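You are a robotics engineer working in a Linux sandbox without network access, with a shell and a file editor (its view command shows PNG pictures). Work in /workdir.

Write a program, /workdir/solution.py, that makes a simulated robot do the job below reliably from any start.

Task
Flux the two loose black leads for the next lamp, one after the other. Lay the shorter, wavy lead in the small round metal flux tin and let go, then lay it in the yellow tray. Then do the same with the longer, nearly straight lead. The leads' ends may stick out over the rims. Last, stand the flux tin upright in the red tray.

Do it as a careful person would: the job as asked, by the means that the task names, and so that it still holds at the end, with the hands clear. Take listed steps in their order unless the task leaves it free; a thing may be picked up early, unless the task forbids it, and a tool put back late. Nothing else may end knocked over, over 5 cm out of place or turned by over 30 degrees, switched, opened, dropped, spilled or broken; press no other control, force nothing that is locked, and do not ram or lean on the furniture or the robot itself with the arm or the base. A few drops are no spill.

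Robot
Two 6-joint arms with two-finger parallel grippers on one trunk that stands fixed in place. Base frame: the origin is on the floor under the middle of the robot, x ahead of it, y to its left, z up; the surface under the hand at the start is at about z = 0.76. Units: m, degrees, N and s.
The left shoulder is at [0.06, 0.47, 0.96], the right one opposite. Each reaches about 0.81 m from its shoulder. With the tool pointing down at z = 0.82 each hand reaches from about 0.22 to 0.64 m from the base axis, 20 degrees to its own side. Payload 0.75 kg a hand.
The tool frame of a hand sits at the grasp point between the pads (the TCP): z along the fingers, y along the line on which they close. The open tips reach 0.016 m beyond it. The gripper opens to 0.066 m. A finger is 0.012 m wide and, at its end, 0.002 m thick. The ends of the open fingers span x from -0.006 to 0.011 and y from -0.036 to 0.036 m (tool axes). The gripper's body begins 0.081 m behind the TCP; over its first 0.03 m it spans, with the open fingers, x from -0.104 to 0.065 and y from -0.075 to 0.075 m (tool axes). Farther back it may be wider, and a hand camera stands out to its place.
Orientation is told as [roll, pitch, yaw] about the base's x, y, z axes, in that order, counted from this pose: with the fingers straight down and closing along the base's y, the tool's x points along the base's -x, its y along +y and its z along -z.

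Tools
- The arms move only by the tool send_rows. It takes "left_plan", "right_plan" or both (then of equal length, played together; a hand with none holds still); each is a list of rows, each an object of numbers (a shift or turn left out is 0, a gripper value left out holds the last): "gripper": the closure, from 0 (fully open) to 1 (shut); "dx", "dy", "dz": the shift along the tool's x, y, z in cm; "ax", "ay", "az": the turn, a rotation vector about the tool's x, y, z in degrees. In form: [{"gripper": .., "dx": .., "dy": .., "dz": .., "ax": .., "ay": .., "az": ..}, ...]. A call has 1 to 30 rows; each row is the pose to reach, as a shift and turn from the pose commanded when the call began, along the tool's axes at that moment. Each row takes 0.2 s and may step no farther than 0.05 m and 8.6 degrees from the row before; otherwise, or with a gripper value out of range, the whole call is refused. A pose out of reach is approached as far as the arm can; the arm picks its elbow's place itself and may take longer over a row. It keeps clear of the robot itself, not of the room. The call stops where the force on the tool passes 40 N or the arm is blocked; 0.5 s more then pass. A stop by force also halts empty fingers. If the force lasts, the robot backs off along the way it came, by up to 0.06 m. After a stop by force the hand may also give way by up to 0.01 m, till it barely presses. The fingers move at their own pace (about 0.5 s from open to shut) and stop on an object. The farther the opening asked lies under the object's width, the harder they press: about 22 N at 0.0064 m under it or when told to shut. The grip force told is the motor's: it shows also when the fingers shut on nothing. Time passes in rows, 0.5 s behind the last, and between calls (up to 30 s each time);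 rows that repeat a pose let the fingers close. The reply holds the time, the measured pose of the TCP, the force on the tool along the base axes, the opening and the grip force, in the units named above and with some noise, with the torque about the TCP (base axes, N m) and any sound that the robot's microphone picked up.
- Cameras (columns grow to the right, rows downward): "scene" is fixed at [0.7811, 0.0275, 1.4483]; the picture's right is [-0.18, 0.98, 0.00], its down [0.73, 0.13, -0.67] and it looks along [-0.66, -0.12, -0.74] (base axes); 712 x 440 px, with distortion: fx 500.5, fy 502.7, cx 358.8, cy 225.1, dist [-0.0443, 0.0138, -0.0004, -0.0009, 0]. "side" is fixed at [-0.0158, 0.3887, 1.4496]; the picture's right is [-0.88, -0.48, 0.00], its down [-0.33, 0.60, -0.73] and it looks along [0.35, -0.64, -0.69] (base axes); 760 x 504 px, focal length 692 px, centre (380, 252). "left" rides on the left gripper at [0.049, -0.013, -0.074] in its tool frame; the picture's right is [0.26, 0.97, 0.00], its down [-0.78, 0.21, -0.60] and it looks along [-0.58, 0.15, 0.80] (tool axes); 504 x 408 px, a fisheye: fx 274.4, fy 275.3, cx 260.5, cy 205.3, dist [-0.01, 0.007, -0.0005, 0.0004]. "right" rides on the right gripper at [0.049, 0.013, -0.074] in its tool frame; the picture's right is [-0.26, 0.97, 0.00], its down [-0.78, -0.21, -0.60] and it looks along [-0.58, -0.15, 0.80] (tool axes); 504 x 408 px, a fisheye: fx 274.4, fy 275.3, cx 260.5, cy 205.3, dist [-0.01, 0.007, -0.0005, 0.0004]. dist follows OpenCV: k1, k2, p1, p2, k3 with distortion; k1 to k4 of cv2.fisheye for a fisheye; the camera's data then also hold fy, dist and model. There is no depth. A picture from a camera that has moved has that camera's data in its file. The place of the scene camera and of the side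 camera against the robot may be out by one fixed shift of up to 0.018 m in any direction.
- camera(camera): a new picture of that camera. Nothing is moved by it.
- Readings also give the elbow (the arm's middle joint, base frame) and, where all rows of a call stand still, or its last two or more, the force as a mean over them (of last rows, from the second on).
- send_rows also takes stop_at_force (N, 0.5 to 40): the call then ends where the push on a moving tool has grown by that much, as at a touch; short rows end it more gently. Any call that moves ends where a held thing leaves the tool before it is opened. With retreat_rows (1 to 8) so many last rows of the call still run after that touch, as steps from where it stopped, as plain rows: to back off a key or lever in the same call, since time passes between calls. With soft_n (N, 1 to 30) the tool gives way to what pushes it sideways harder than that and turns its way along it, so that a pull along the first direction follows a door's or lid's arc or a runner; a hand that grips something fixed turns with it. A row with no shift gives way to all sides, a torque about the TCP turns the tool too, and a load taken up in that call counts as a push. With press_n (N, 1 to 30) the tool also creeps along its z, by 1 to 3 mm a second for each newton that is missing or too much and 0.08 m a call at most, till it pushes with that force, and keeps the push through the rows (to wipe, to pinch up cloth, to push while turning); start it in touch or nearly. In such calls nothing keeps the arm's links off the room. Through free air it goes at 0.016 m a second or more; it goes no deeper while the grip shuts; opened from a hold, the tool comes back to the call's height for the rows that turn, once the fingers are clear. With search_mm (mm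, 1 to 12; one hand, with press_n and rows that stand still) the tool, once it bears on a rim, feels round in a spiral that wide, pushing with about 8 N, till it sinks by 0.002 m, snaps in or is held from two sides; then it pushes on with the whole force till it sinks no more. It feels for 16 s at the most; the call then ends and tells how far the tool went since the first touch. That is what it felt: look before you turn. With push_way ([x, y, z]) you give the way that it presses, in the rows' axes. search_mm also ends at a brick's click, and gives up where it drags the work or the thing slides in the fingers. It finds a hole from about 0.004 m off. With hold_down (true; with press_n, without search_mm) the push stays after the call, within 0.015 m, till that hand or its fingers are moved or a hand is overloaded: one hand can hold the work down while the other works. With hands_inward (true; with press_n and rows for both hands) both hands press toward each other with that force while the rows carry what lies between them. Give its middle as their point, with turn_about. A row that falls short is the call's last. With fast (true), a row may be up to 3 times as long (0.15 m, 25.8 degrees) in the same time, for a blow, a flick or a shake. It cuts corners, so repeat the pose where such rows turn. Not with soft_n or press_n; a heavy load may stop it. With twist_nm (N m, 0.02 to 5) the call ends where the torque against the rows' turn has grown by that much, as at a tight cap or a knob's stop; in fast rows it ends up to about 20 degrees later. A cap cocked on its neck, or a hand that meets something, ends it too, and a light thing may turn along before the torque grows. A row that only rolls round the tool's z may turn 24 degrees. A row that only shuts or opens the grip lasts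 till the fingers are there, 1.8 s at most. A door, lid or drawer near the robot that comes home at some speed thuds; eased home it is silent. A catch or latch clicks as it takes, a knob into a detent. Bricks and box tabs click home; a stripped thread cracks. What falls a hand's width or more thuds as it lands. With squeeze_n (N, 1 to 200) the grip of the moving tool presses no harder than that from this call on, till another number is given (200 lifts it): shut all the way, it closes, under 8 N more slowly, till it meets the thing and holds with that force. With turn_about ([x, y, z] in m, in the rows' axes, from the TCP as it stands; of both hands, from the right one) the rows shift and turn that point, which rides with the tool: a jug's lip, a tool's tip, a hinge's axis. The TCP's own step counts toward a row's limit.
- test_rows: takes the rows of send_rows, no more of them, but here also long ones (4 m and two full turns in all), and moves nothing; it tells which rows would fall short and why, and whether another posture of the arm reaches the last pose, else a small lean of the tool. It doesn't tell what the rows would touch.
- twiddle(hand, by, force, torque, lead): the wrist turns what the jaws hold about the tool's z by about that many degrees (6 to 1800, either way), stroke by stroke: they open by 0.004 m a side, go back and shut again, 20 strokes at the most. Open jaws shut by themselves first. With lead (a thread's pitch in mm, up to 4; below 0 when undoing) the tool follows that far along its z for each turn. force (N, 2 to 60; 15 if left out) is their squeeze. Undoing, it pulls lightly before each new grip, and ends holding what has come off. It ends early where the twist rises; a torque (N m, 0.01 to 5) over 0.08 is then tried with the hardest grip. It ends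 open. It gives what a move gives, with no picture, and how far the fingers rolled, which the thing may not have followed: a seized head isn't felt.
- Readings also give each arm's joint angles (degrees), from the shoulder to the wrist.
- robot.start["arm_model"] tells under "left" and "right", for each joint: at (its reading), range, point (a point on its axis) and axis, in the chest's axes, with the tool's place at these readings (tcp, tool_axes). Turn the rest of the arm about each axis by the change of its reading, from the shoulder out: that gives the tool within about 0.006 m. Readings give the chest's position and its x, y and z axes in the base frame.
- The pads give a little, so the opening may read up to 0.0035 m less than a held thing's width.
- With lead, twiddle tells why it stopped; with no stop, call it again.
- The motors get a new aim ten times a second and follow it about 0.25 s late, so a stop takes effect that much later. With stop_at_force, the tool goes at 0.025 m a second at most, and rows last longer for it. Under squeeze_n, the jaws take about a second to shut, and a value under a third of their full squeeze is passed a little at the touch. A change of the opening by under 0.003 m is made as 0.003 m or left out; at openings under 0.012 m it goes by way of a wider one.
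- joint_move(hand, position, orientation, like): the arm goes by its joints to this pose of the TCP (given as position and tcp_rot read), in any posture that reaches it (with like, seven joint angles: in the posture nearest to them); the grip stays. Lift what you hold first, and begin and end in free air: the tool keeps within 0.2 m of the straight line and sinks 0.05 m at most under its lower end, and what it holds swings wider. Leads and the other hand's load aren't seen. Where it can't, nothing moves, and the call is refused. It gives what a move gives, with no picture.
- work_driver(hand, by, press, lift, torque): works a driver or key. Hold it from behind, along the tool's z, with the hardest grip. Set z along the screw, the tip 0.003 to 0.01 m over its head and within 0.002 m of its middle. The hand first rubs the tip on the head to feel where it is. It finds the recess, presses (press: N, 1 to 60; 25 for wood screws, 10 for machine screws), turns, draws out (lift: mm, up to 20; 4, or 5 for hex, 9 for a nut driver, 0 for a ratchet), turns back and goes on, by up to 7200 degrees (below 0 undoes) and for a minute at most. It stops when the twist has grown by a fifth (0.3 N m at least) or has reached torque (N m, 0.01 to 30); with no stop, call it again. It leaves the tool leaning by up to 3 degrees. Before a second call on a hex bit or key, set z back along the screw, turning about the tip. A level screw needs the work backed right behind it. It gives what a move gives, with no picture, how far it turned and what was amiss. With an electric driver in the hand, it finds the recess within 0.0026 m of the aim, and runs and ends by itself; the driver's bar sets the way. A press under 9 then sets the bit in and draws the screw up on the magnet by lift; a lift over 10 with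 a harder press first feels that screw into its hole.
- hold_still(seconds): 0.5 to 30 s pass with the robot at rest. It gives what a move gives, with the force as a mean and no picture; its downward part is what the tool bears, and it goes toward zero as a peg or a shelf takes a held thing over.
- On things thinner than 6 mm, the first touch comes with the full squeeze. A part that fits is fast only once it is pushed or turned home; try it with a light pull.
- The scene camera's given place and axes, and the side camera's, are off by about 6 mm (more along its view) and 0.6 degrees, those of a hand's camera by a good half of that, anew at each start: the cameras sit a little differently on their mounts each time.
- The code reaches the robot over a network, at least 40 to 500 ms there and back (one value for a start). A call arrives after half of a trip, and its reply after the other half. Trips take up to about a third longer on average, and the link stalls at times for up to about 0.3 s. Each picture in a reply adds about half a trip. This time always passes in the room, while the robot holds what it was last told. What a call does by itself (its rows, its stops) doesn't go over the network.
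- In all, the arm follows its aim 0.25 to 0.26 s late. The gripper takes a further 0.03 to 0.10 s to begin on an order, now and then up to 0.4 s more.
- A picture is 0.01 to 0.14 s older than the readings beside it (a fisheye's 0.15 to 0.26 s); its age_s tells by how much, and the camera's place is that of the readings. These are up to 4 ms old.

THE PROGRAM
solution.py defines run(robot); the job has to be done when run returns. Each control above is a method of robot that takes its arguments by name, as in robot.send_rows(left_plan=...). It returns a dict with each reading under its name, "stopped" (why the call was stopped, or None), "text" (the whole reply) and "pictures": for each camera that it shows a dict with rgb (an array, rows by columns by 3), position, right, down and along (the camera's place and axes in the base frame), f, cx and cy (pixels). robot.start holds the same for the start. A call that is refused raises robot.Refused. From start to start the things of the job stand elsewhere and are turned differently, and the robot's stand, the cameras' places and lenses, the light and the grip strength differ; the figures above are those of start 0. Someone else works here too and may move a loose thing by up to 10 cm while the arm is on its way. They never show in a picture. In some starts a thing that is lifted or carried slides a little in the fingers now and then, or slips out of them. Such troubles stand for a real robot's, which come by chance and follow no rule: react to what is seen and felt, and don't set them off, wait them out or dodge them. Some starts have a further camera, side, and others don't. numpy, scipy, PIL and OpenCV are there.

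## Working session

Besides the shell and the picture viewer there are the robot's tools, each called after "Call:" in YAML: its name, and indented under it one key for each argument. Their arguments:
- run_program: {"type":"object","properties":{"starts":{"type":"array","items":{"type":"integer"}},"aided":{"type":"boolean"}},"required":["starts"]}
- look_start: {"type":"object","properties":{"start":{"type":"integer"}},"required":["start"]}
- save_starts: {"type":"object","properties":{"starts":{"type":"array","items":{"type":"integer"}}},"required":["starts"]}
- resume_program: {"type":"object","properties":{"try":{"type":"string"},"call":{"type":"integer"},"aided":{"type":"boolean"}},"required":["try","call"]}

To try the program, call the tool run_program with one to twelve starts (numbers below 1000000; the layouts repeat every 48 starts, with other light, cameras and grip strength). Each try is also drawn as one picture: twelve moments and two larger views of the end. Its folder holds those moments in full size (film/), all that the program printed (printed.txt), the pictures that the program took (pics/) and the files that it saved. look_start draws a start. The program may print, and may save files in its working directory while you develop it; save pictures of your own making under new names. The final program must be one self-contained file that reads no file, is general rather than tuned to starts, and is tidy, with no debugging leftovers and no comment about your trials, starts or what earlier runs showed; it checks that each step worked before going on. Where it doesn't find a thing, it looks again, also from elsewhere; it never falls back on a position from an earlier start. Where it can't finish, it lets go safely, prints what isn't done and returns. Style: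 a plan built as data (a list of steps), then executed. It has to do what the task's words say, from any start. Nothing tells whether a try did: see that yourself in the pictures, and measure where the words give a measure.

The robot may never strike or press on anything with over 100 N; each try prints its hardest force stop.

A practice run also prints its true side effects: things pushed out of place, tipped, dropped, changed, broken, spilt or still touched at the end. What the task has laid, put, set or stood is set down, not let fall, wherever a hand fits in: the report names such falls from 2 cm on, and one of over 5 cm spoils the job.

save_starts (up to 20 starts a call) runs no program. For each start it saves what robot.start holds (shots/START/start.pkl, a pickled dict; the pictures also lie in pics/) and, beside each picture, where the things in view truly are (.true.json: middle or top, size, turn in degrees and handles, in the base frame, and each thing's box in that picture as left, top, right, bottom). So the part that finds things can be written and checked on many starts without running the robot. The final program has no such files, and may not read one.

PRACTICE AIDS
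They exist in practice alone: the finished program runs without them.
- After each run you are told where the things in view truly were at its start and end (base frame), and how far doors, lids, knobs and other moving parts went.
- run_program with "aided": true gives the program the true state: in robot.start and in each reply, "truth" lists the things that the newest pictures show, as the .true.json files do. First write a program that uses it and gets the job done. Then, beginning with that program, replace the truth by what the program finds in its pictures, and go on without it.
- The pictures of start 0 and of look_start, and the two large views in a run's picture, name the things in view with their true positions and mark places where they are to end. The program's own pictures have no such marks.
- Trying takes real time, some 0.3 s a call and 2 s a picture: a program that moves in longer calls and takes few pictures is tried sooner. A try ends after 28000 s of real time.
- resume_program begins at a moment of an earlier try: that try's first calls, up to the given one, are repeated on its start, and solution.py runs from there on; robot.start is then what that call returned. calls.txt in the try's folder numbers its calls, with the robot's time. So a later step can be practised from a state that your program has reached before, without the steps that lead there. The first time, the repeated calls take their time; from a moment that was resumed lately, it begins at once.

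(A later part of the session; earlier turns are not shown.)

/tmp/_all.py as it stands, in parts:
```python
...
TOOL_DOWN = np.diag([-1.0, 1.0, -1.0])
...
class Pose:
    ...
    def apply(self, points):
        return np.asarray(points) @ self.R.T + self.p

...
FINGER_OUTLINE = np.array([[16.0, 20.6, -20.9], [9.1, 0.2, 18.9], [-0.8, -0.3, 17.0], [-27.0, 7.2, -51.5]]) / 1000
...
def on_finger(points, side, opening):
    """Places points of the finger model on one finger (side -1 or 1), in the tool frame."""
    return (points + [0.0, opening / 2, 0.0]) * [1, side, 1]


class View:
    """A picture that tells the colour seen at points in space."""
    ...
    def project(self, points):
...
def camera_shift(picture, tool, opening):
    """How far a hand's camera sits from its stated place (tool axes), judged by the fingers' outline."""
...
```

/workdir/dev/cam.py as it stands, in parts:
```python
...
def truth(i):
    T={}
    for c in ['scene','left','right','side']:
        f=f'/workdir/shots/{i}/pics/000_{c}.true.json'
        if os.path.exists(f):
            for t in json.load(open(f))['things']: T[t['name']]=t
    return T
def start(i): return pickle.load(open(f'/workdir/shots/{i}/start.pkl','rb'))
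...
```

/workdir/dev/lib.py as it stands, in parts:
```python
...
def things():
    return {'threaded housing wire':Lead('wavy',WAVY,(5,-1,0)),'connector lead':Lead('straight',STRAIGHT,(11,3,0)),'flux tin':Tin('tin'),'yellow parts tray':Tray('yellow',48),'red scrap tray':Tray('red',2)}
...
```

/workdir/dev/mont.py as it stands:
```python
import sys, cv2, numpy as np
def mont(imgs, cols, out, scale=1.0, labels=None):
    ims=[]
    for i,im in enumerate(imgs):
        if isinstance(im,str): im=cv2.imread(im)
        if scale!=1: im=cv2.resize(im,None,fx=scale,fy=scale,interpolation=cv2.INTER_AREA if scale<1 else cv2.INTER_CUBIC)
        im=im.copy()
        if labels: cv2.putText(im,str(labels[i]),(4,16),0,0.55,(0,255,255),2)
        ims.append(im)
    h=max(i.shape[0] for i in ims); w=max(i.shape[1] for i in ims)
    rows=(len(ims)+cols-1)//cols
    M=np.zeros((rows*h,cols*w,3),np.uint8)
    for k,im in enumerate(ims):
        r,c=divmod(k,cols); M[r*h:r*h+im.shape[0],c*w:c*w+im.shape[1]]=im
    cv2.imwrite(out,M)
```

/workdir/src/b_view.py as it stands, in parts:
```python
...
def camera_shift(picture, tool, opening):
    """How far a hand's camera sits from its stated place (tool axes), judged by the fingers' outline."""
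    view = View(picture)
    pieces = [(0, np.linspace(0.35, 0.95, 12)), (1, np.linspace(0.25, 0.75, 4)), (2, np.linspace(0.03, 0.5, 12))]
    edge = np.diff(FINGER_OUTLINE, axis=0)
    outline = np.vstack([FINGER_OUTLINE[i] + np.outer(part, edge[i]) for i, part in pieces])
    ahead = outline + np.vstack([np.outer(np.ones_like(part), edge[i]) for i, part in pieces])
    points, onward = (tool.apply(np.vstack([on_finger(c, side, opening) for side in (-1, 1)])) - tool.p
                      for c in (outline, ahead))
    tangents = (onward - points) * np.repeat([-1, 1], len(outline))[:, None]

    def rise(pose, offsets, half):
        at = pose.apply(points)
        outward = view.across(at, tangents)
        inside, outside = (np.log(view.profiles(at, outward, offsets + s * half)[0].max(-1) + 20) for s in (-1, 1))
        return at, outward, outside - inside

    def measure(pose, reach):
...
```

View /workdir/dev/m.png

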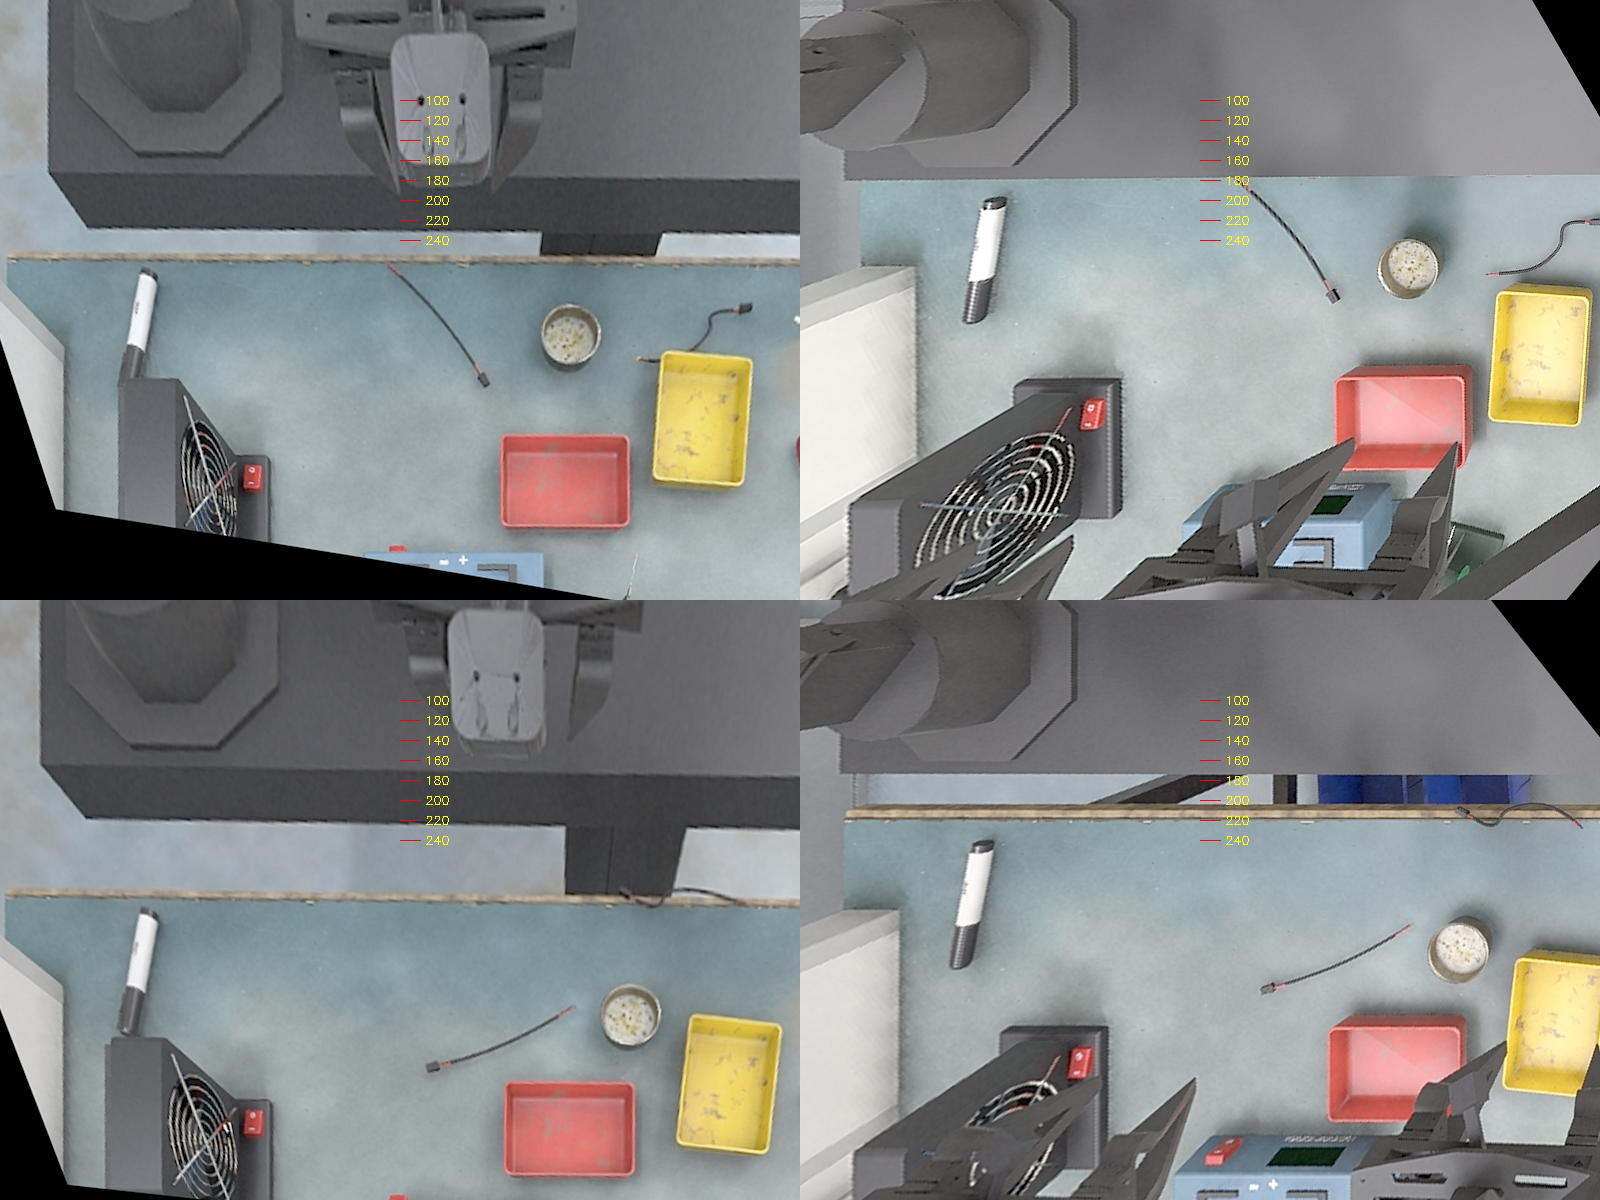

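```bash
cd /workdir/dev && python - <<'E'
from lib import *
names={}
for i in range(34):
    for n,t in C.truth(i).items(): names.setdefault(n,[]).append(t)
for n,l in names.items():
    c=np.array([t['centre'] for t in l]); top=[t.get('foot_top_z',[0,t.get('top_z',0)])[1] for t in l]
    print(f'{n:28s}',len(l),c.min(0),c.max(0),l[0].get('size'),max(top))
for i in range(34):
    T=C.truth(i); s=C.start(i)
    print(i,' '.join(f"({T[n]['centre'][0]:.2f},{T[n]['centre'][1]:5.2f},{T[n]['yaw']:4.0f})" for n in things()),np.round(s['left_position'],2),np.round(s['right_position'],2))
E
grep -v '^ *$' ../runs/006_start13/calls.txt | head -8
```

```text
threaded housing wire        34 [ 0.213 -0.057  0.763] [0.369 0.178 0.765] [0.135, 0.017, 0.053] 0.772
flux tin                     34 [ 0.234 -0.201  0.771] [ 0.402 -0.013  0.771] [0.065, 0.065, 0.023] 0.783
yellow parts tray            34 [0.357 0.023 0.774] [0.515 0.107 0.774] [0.14, 0.1, 0.028] 0.788
connector lead               34 [ 0.231 -0.343  0.762] [ 0.455 -0.151  0.762] [0.177, 0.048, 0.007] 0.765
red scrap tray               34 [ 0.434 -0.26   0.774] [ 0.51  -0.043  0.774] [0.14, 0.1, 0.028] 0.788
board offcut                 34 [0.249 0.199 0.761] [0.323 0.327 0.761] [0.069, 0.005, 0.001] 0.762
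long-nose pliers             32 [0.474 0.177 0.766] [0.524 0.227 0.766] [0.084, 0.15, 0.012] 0.772
insulation scrap             20 [0.245 0.212 0.761] [0.342 0.333 0.761] [0.02, 0.002, 0.002] 0.762
long-nose pliers handle      33 [0.44  0.185 0.766] [0.49  0.235 0.766] None 0
bag of black screws          27 [0.424 0.235 0.773] [0.474 0.285 0.773] None 0.789
wire stripper                30 [0.362 0.262 0.764] [0.412 0.312 0.764] [0.13, 0.048, 0.008] 0.768
wire stripper handle         30 [0.297 0.261 0.765] [0.347 0.311 0.765] None 0
tester switch                18 [ 0.542 -0.31   0.786] [ 0.592 -0.26   0.786] None 0
tester clamp arm             6 [ 0.674 -0.25   0.876] [ 0.724 -0.2    0.876] None 0
fan rotor                    7 [ 0.5   -0.51   0.844] [ 0.55  -0.46   0.844] None 0
fan switch                   8 [ 0.454 -0.47   0.776] [ 0.504 -0.42   0.776] None 0
fume extractor fan           5 [ 0.5   -0.51   0.837] [ 0.55  -0.46   0.837] [0.11, 0.15, 0.154] 0.914
bag of nylon washers         7 [0.469 0.276 0.777] [0.519 0.326 0.777] None 0.797
insulating tape roll         2 [0.578 0.261 0.768] [0.578 0.311 0.768] [0.033, 0.033, 0.017] 0.777
solder reel                  2 [ 0.63  -0.08   0.808] [ 0.68  -0.03   0.808] None 0
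solder spool holder          1 [ 0.657 -0.074  0.796] [ 0.657 -0.074  0.796] [0.085, 0.123, 0.071] 0.831
0 (0.34, 0.02,  89) (0.30,-0.24,  34) (0.26,-0.03, 142) (0.43, 0.09,  99) (0.44,-0.09, 171) [0.33 0.13 1.04] [ 0.32 -0.15  1.03]
1 (0.23, 0.06, -51) (0.33,-0.34,  94) (0.26,-0.10, -27) (0.36, 0.03, -91) (0.46,-0.13, -90) [0.35 0.08 1.01] [ 0.34 -0.25  1.09]
2 (0.28, 0.07, 117) (0.27,-0.22,-127) (0.30,-0.07, -84) (0.39, 0.07,  -4) (0.46,-0.08, -90) [0.27 0.1  1.08] [ 0.37 -0.2   1.04]
3 (0.29,-0.06, 144) (0.46,-0.30,-127) (0.40,-0.12, 105) (0.45, 0.05, 172) (0.51,-0.13, -90) [0.35 0.07 0.96] [ 0.35 -0.22  0.99]
4 (0.26, 0.00, 129) (0.27,-0.23, 128) (0.34,-0.05, 166) (0.43, 0.08, 171) (0.46,-0.08, -90) [0.34 0.11 1.  ] [ 0.38 -0.17  0.99]
5 (0.26, 0.10,-110) (0.37,-0.21,  39) (0.29,-0.06,-112) (0.41, 0.07,  -7) (0.46,-0.08, -90) [0.38 0.17 0.97] [ 0.32 -0.15  1.04]
6 (0.28,-0.01, -97) (0.27,-0.24,-122) (0.35,-0.13, -84) (0.43, 0.04,  98) (0.45,-0.17, -87) [0.35 0.05 0.96] [ 0.4  -0.36  1.09]
7 (0.29, 0.12,-123) (0.30,-0.20,-156) (0.24,-0.04, -63) (0.44, 0.09, 107) (0.46,-0.08, -90) [0.33 0.12 1.05] [ 0.37 -0.2   1.01]
8 (0.31, 0.12,  46) (0.32,-0.15, -10) (0.33,-0.02,  36) (0.48, 0.08,-162) (0.49,-0.10,-179) [0.33 0.14 1.01] [ 0.32 -0.15  1.07]
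9 (0.26, 0.15,-152) (0.37,-0.24,  59) (0.33,-0.05, -41) (0.41, 0.09,-110) (0.46,-0.08, -90) [0.27 0.1  1.06] [ 0.32 -0.15  1.03]
10 (0.24, 0.04, -95) (0.40,-0.15, 127) (0.39,-0.01,-175) (0.46, 0.09,  -6) (0.51,-0.08, -90) [0.32 0.15 1.03] [ 0.34 -0.12  1.05]
11 (0.28, 0.02, -80) (0.38,-0.32,-120) (0.28,-0.18,  -6) (0.44, 0.02,  10) (0.43,-0.17, -13) [0.29 0.04 1.04] [ 0.41 -0.3   1.  ]
12 (0.23, 0.08, -92) (0.31,-0.20, -75) (0.31,-0.05, 116) (0.44, 0.05, -89) (0.47,-0.16,-174) [0.34 0.11 0.99] [ 0.45 -0.28  0.99]
13 (0.28, 0.07,-131) (0.34,-0.23, -78) (0.33,-0.04, 106) (0.42, 0.08, -18) (0.46,-0.08, -90) [0.32 0.14 1.04] [ 0.32 -0.14  1.02]
14 (0.28, 0.10, -70) (0.37,-0.23,  34) (0.25,-0.05, -49) (0.43, 0.10,  15) (0.44,-0.04,-164) [0.32 0.15 1.04] [ 0.31 -0.17  1.05]
15 (0.35, 0.07,  72) (0.40,-0.25, 103) (0.29,-0.07, 120) (0.48, 0.07,-170) (0.51,-0.08, -90) [0.39 0.15 0.96] [ 0.35 -0.23  1.04]
16 (0.30, 0.11, 109) (0.38,-0.24, 136) (0.29,-0.04,-130) (0.43, 0.08, -95) (0.51,-0.08, -90) [0.34 0.11 1.  ] [ 0.37 -0.19  1.03]
17 (0.26, 0.10,  70) (0.34,-0.22,  53) (0.29,-0.04, -51) (0.46, 0.08, -28) (0.51,-0.08, -90) [0.28 0.09 1.07] [ 0.32 -0.15  1.02]
18 (0.22,-0.00,  93) (0.36,-0.24,-154) (0.29,-0.01,-107) (0.46, 0.11, 170) (0.46,-0.08, -90) [0.33 0.12 1.03] [ 0.31 -0.17  1.05]
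19 (0.28, 0.06,-116) (0.32,-0.18,  34) (0.28,-0.08, -39) (0.52, 0.05,   6) (0.51,-0.13, -90) [0.35 0.06 0.96] [ 0.31 -0.17  1.08]
20 (0.33, 0.12,  81) (0.36,-0.24, 175) (0.30,-0.03,-132) (0.44, 0.09, -94) (0.46,-0.08, -90) [0.33 0.12 0.99] [ 0.27 -0.11  1.07]
21 (0.33, 0.05,  79) (0.30,-0.28, 133) (0.33,-0.11,   6) (0.45, 0.05, -24) (0.51,-0.13, -90) [0.35 0.07 0.98] [ 0.37 -0.2   1.02]
22 (0.37, 0.07, -54) (0.31,-0.30, 178) (0.32,-0.06,  12) (0.49, 0.03, 102) (0.51,-0.26, 180) [0.28 0.07 1.06] [ 0.43 -0.24  0.99]
23 (0.30, 0.01,  97) (0.25,-0.20, 110) (0.31,-0.20, 171) (0.40, 0.04,-174) (0.44,-0.10,  -7) [0.28 0.09 1.08] [ 0.35 -0.24  1.07]
24 (0.30, 0.10,-167) (0.29,-0.29, 139) (0.32,-0.04, 162) (0.46, 0.09, -79) (0.49,-0.15, 109) [0.33 0.13 0.99] [ 0.42 -0.22  1.  ]
25 (0.32, 0.09, -31) (0.38,-0.27,  33) (0.29,-0.18, -92) (0.50, 0.05,   8) (0.44,-0.14,  35) [0.35 0.08 0.96] [ 0.36 -0.29  1.05]
26 (0.35, 0.14, 122) (0.23,-0.20, 125) (0.26,-0.03, 114) (0.44, 0.09, -89) (0.46,-0.08, -90) [0.32 0.14 1.02] [ 0.28 -0.09  1.06]
27 (0.31, 0.10,-175) (0.41,-0.26, -96) (0.32,-0.02, -36) (0.49, 0.09,-152) (0.51,-0.08, -90) [0.34 0.1  1.04] [ 0.33 -0.13  1.03]
28 (0.25, 0.06,  77) (0.43,-0.20,-160) (0.34,-0.05, -74) (0.36, 0.09, -72) (0.46,-0.08, -90) [0.27 0.1  1.06] [ 0.27 -0.11  1.08]
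29 (0.21, 0.06,  68) (0.29,-0.26, 167) (0.31,-0.06, 165) (0.38, 0.07,-159) (0.46,-0.08, -90) [0.33 0.14 1.02] [ 0.36 -0.22  1.04]
30 (0.27, 0.14, -32) (0.29,-0.21, -43) (0.23,-0.08, -87) (0.44, 0.09,  94) (0.46,-0.08, -90) [0.32 0.15 1.03] [ 0.36 -0.22  1.02]
31 (0.26, 0.01,  80) (0.34,-0.25, 136) (0.28,-0.12,  61) (0.36, 0.09,  74) (0.46,-0.08, -90) [0.35 0.06 0.96] [ 0.37 -0.19  1.03]
32 (0.26, 0.09, -42) (0.30,-0.26,-155) (0.33,-0.17, -57) (0.42, 0.08,  98) (0.46,-0.08, -90) [0.35 0.06 0.96] [ 0.41 -0.3   1.  ]
33 (0.21, 0.18,  82) (0.27,-0.20,  50) (0.28,-0.08,  50) (0.39, 0.07,-172) (0.46,-0.08, -90) [0.34 0.1  1.01] [ 0.33 -0.12  1.02]
1 3.0 s send_rows
2 9.3 s send_rows
3 9.4 s camera
4 11.0 s send_rows
5 11.1 s camera
6 12.9 s send_rows
7 12.9 s camera
8 14.6 s send_rows
```

```bash
cd /workdir && cat > dev/t2.py <<'E'
from lib import *
import time
def tool(s,side): return Pose(np.array(s[side+'_position']),Rotation.from_euler('xyz',s[side+'_tcp_rot'],degrees=True).as_matrix()@TOOL_DOWN)
ims=[]
for i in range(34):
    s=C.start(i); line=f'{i:2d}'
    for side in ('left','right'):
        t0=time.time(); T=tool(s,side); d=camera_shift(s['pictures'][side],T,s[side+'_width']); line+=f' {(d*1000).round(1)}'
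        v=View(s['pictures'][side]); v.eye=v.eye+T.R@d
        im=s['pictures'][side]['rgb'][:,:,::-1].copy(); im=(255*(im/255.)**0.7).astype(np.uint8)
        for sd in (-1,1):
            o=on_finger(FINGER_OUTLINE,sd,s[side+'_width']); pts=np.vstack([np.linspace(a,b,8) for a,b in zip(o,o[1:])])
            for p in v.project(T.apply(pts)): cv2.circle(im,(int(round(p[0])),int(round(p[1]))),1,(0,255,0),-1)
        ims.append(im[130:330,40:480])
    print(line,round(time.time()-t0,2))
mont(ims[:36],4,'/workdir/dev/m.png',labels=[f'{k//2}' for k in range(36)])
mont(ims[36:],4,'/workdir/dev/m2.png',labels=[f'{k//2}' for k in range(36,68)])
E
cd dev && python t2.py | paste - -
```

```text
 0 [-12.6  -0.8   1.2] [-15.5   5.7   7.7] 0.09	 1 [10.8  5.6 11.4] [ -7.6   8.4 -11. ] 0.08
 2 [ 5.7  8.2 13.9] [-12.7   3.4  -6. ] 0.08	 3 [-7.6 -8.2  4.4] [12.   9.7 -4.6] 0.08
 4 [-1.2  9.1 -6.6] [ 5.4 -8.6  7.9] 0.09	 5 [-9.6  8.4  1. ] [-8.3  6.3  6.8] 0.09
 6 [-3.4  5.6  0. ] [ 1.7 11.   4. ] 0.08	 7 [ -5.9  -5.3 -10.3] [-4.4 10.4 -3.1] 0.08
 8 [-3.  -8.5 -0.7] [12.4 -3.7  2. ] 0.08	 9 [-10.4  -4.7   9. ] [ 3.2 -6.6 -6.6] 0.08
10 [-9.4 -7.4  4.4] [-13.2   2.3   3.2] 0.08	11 [ 3.2 -6.5  4.1] [-3.4  3.5 -2.5] 0.08
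12 [-5.6 -8.8 -6.6] [9.4 9.7 6. ] 0.08	13 [-6.5  8.   0.2] [-3.7  9.  15.6] 0.08
14 [-11.9   2.   -8.7] [-11.2   2.5   0.8] 0.08	15 [-14.   -6.8  -0.7] [ 6.3 -8.  -7.2] 0.08
16 [10.3  3.7  3.7] [-1.6 -1.1 -2.9] 0.08	17 [-9.7 -3.9 -6.5] [12.  12.8 -7.7] 0.08
18 [-6.2  6.8  5.2] [-13.1   6.3  -0.5] 0.08	19 [-11.3  -0.    4.1] [-2.2 -0.8 -1.4] 0.08
20 [-4.7 -9.9 -3.4] [-1.2 -6.1 -3.8] 0.08	21 [ 5.1  8.7 22.6] [-5.5  6.4  5.4] 0.08
22 [ -2.3   6.3 -10.7] [11.  10.1  2.2] 0.08	23 [-3.5  9.  -5.6] [-8.   0.4  1.3] 0.08
24 [ 5.4 -9.9 -1.7] [5.8 9.3 5.4] 0.08	25 [-11.2  -7.4   0.8] [ 1.7  2.4 -8.3] 0.08
26 [-4.9 -6.8  4.6] [ 1.3 -7.8  0.5] 0.09	27 [1.7 5.5 6.4] [ 7.  13.3  0.8] 0.08
28 [10.6  5.8  1.6] [-0.7 10.7  8.1] 0.08	29 [-7.4  7.2  1.5] [-1.2  3.3  8.6] 0.08
30 [-2.2 -7.8 -1.3] [-13.2   4.7   4.1] 0.08	31 [-5.9 -6.   3.4] [7.1 9.6 6.4] 0.08
32 [14.8  0.   1. ] [ 1.7  6.9 -5.4] 0.08	33 [10.8  1.5  3.2] [11.8 -0.5 -1.8] 0.08
```

View /workdir/dev/m.png

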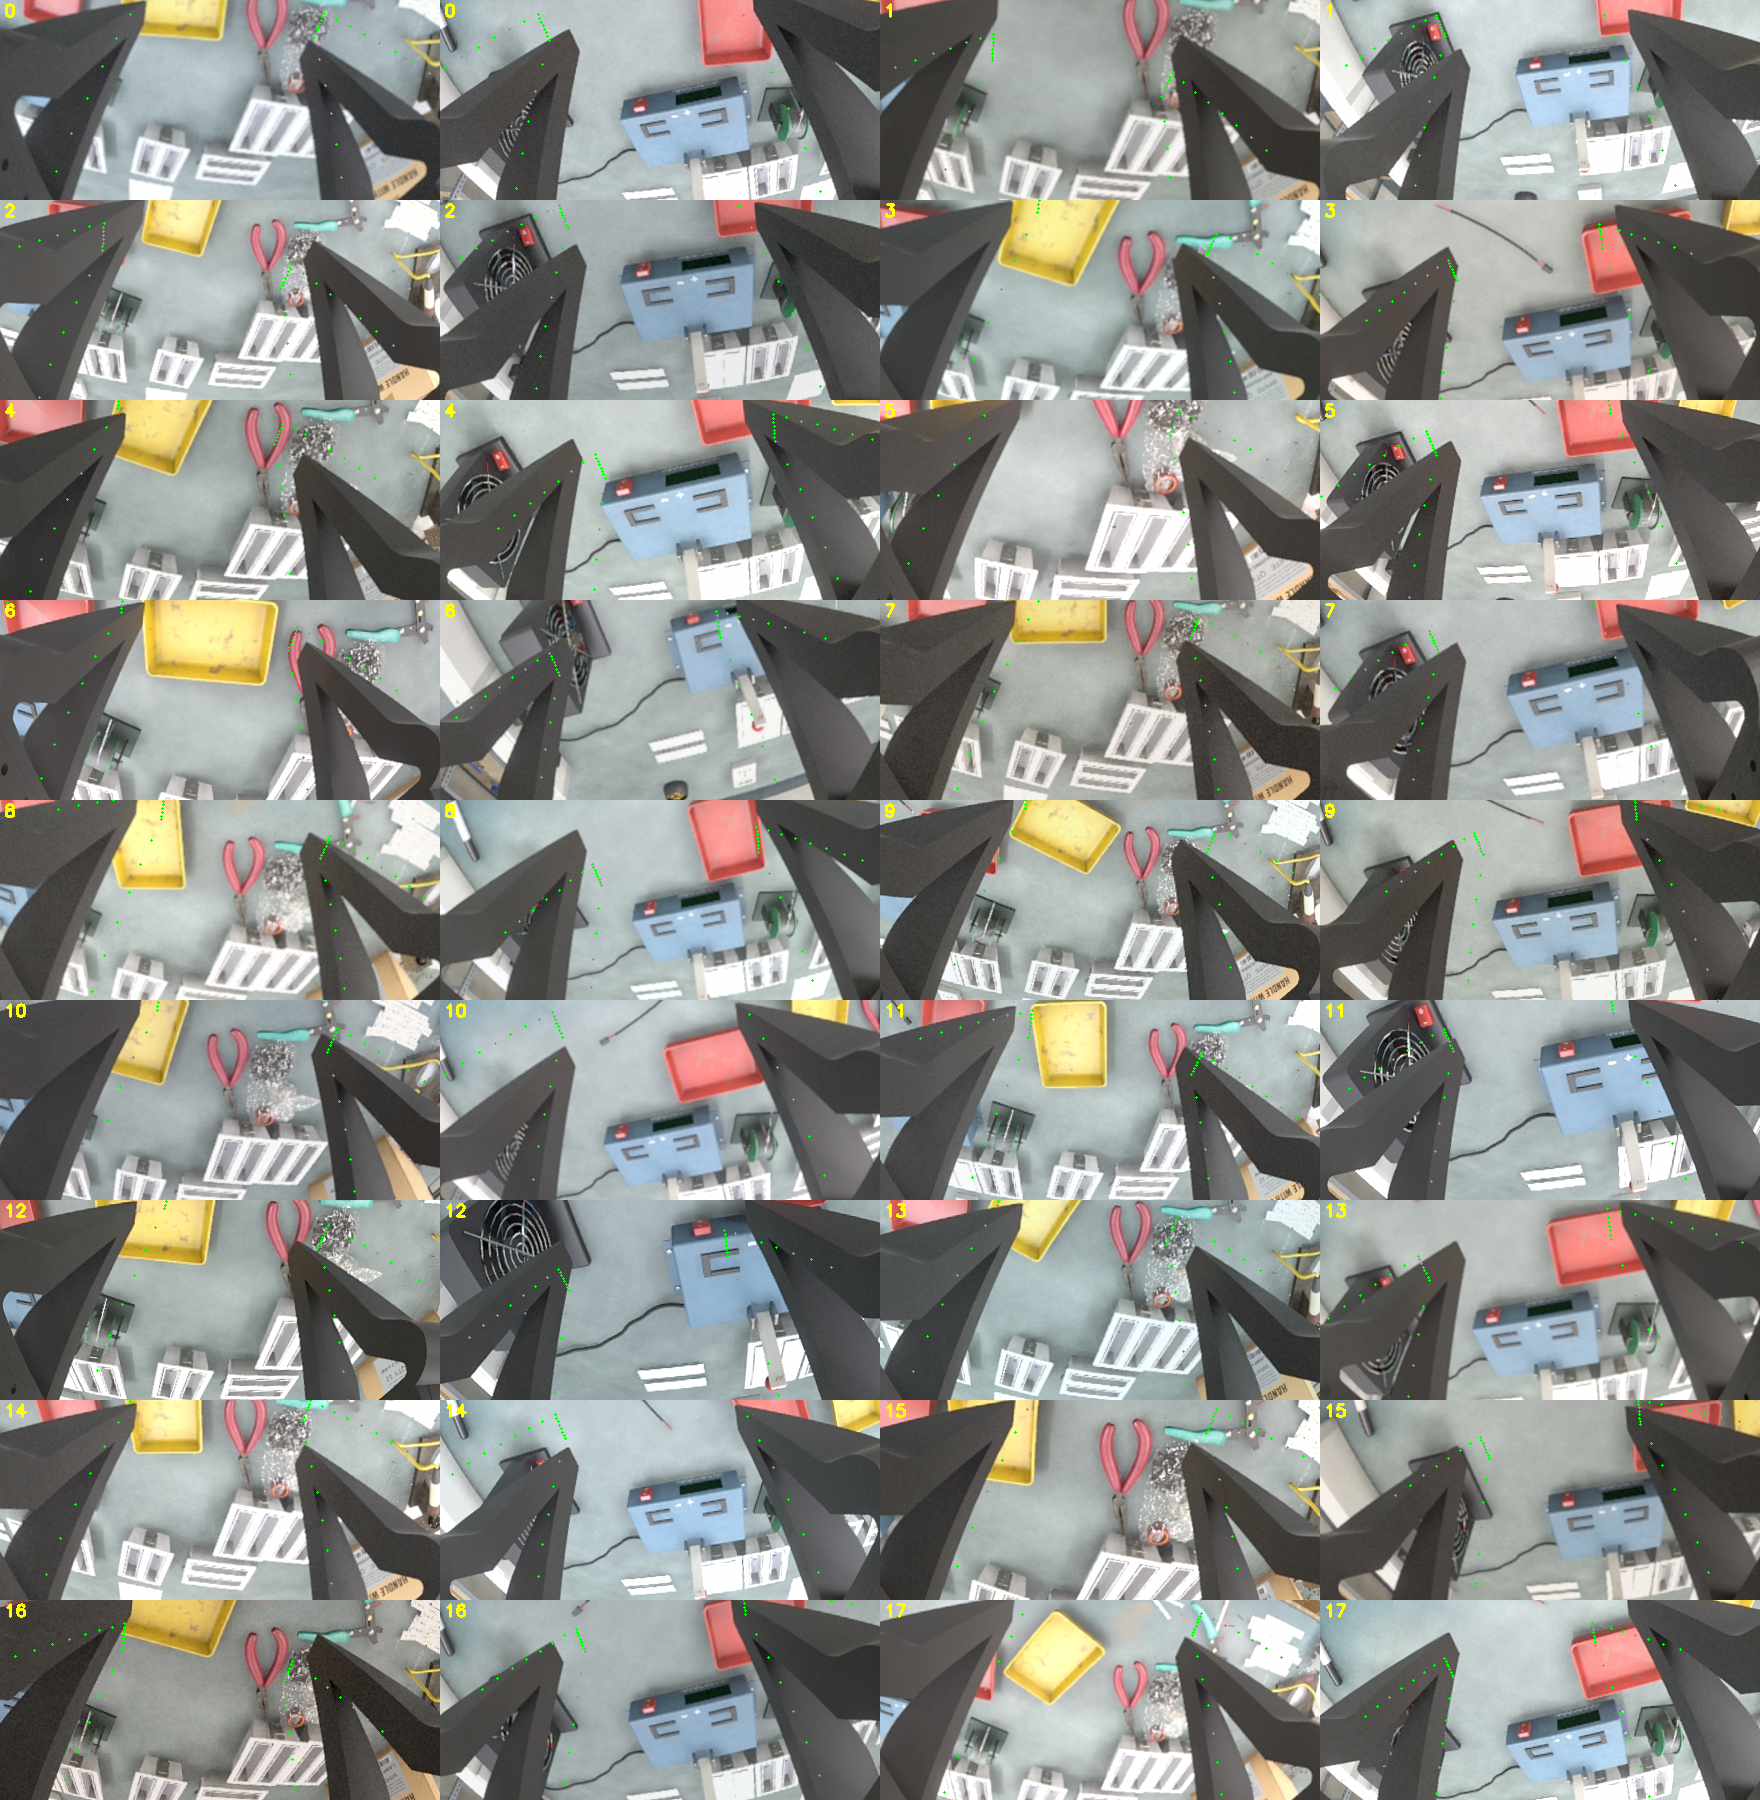

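```bash
cd /workdir && sed -i 's/np.repeat(\[-1, 1\], len(outline))/np.repeat([1, -1], len(outline))/' src/b_view.py && cd dev && sed -i 's/im\[130:330,40:480\]/im[90:330,40:480]/; s/mont(ims\[:36\],4,.\/workdir\/dev\/m.png.,/mont(ims[:36:],6,"\/workdir\/dev\/m.png",0.7,/' t2.py && python t2.py | paste - -
```

```text
 0 [ 1.6 -2.1 -2.9] [-5.9 -2.2  5.4] 0.09	 1 [-3.3  6.3  6.6] [ 4.9 -1.1  1.2] 0.08
 2 [-0.4 -2.3  0.5] [ 0.  -2.6  6.2] 0.08	 3 [2.2 2.  1.2] [2.3 3.1 1.2] 0.09
 4 [3.3 1.8 7.4] [-0.8  0.4  1. ] 0.09	 5 [ 0.1 -0.3 -1. ] [0.1 0.7 0.9] 0.08
 6 [ 3.1 -2.3 -4.1] [-2.3  2.6  1.1] 0.08	 7 [1.1 1.  0.4] [ 4.9  2.  -4.8] 0.08
 8 [-2.6  1.3 -0.1] [-4.6 -4.2  2.2] 0.08	 9 [ 2.4  2.3 -1.9] [ 0.9  0.8 -0.9] 0.08
10 [-6.2 -1.5  5.2] [0.8 3.2 3.3] 0.08	11 [3.8 0.2 1.3] [-0.5 -1.7  2.2] 0.08
12 [ 4.   2.6 -6. ] [-3.1  1.5  7.8] 0.08	13 [-0.2 -2.4  3.8] [ 2.1  0.8 -1.8] 0.08
14 [3.2 1.  0.3] [3.  3.  0.5] 0.08	15 [-0.1 -0.1  4.4] [ 4.3 -0.9 -1.2] 0.08
16 [-5.9  1.1  7. ] [-3.6  5.6  6.7] 0.09	17 [-0.7  1.5  0.2] [-4.2 -0.5  2.7] 0.09
18 [-1.7  0.  -0.1] [-0.8 -1.4 -1.2] 0.08	19 [ 2.4 -1.1 -1.5] [-0.1  3.9  1.4] 0.08
20 [ 6.2 -0.4 -7.4] [ 2.3  2.  -0.8] 0.08	21 [ 2.1 -1.   0.1] [-0.  -1.   4.6] 0.08
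22 [ 5.5 -0.5 -5.7] [ 0.4  2.3 -0.1] 0.08	23 [-1.2 -2.4  5.3] [-0.3  3.3 -2.6] 0.08
24 [-0.8  3.9  1.1] [-3.6  0.4  0.7] 0.08	25 [-0.2  1.1 -2.4] [-2.5 -3.5 -2.5] 0.08
26 [ 0.3 -0.6  7.1] [ 0.3 -1.3  1. ] 0.08	27 [-0.5 -3.6  7.8] [-0.9  1.1 -3.2] 0.08
28 [-2.6  3.1 -0.5] [-1.   1.2  0.7] 0.08	29 [-2.4 -0.7  1.3] [0.  0.5 6.1] 0.08
30 [ 1.2 -0.4  1.3] [-3.6 -5.2  2.6] 0.08	31 [-0.3 -0.9  4.7] [-2.8  1.1  4. ] 0.08
32 [1.1 0.2 1.2] [ 1.3 -4.  -7.5] 0.08	33 [-5.7  0.3  5.2] [-6.2 -3.9  2.7] 0.08
```

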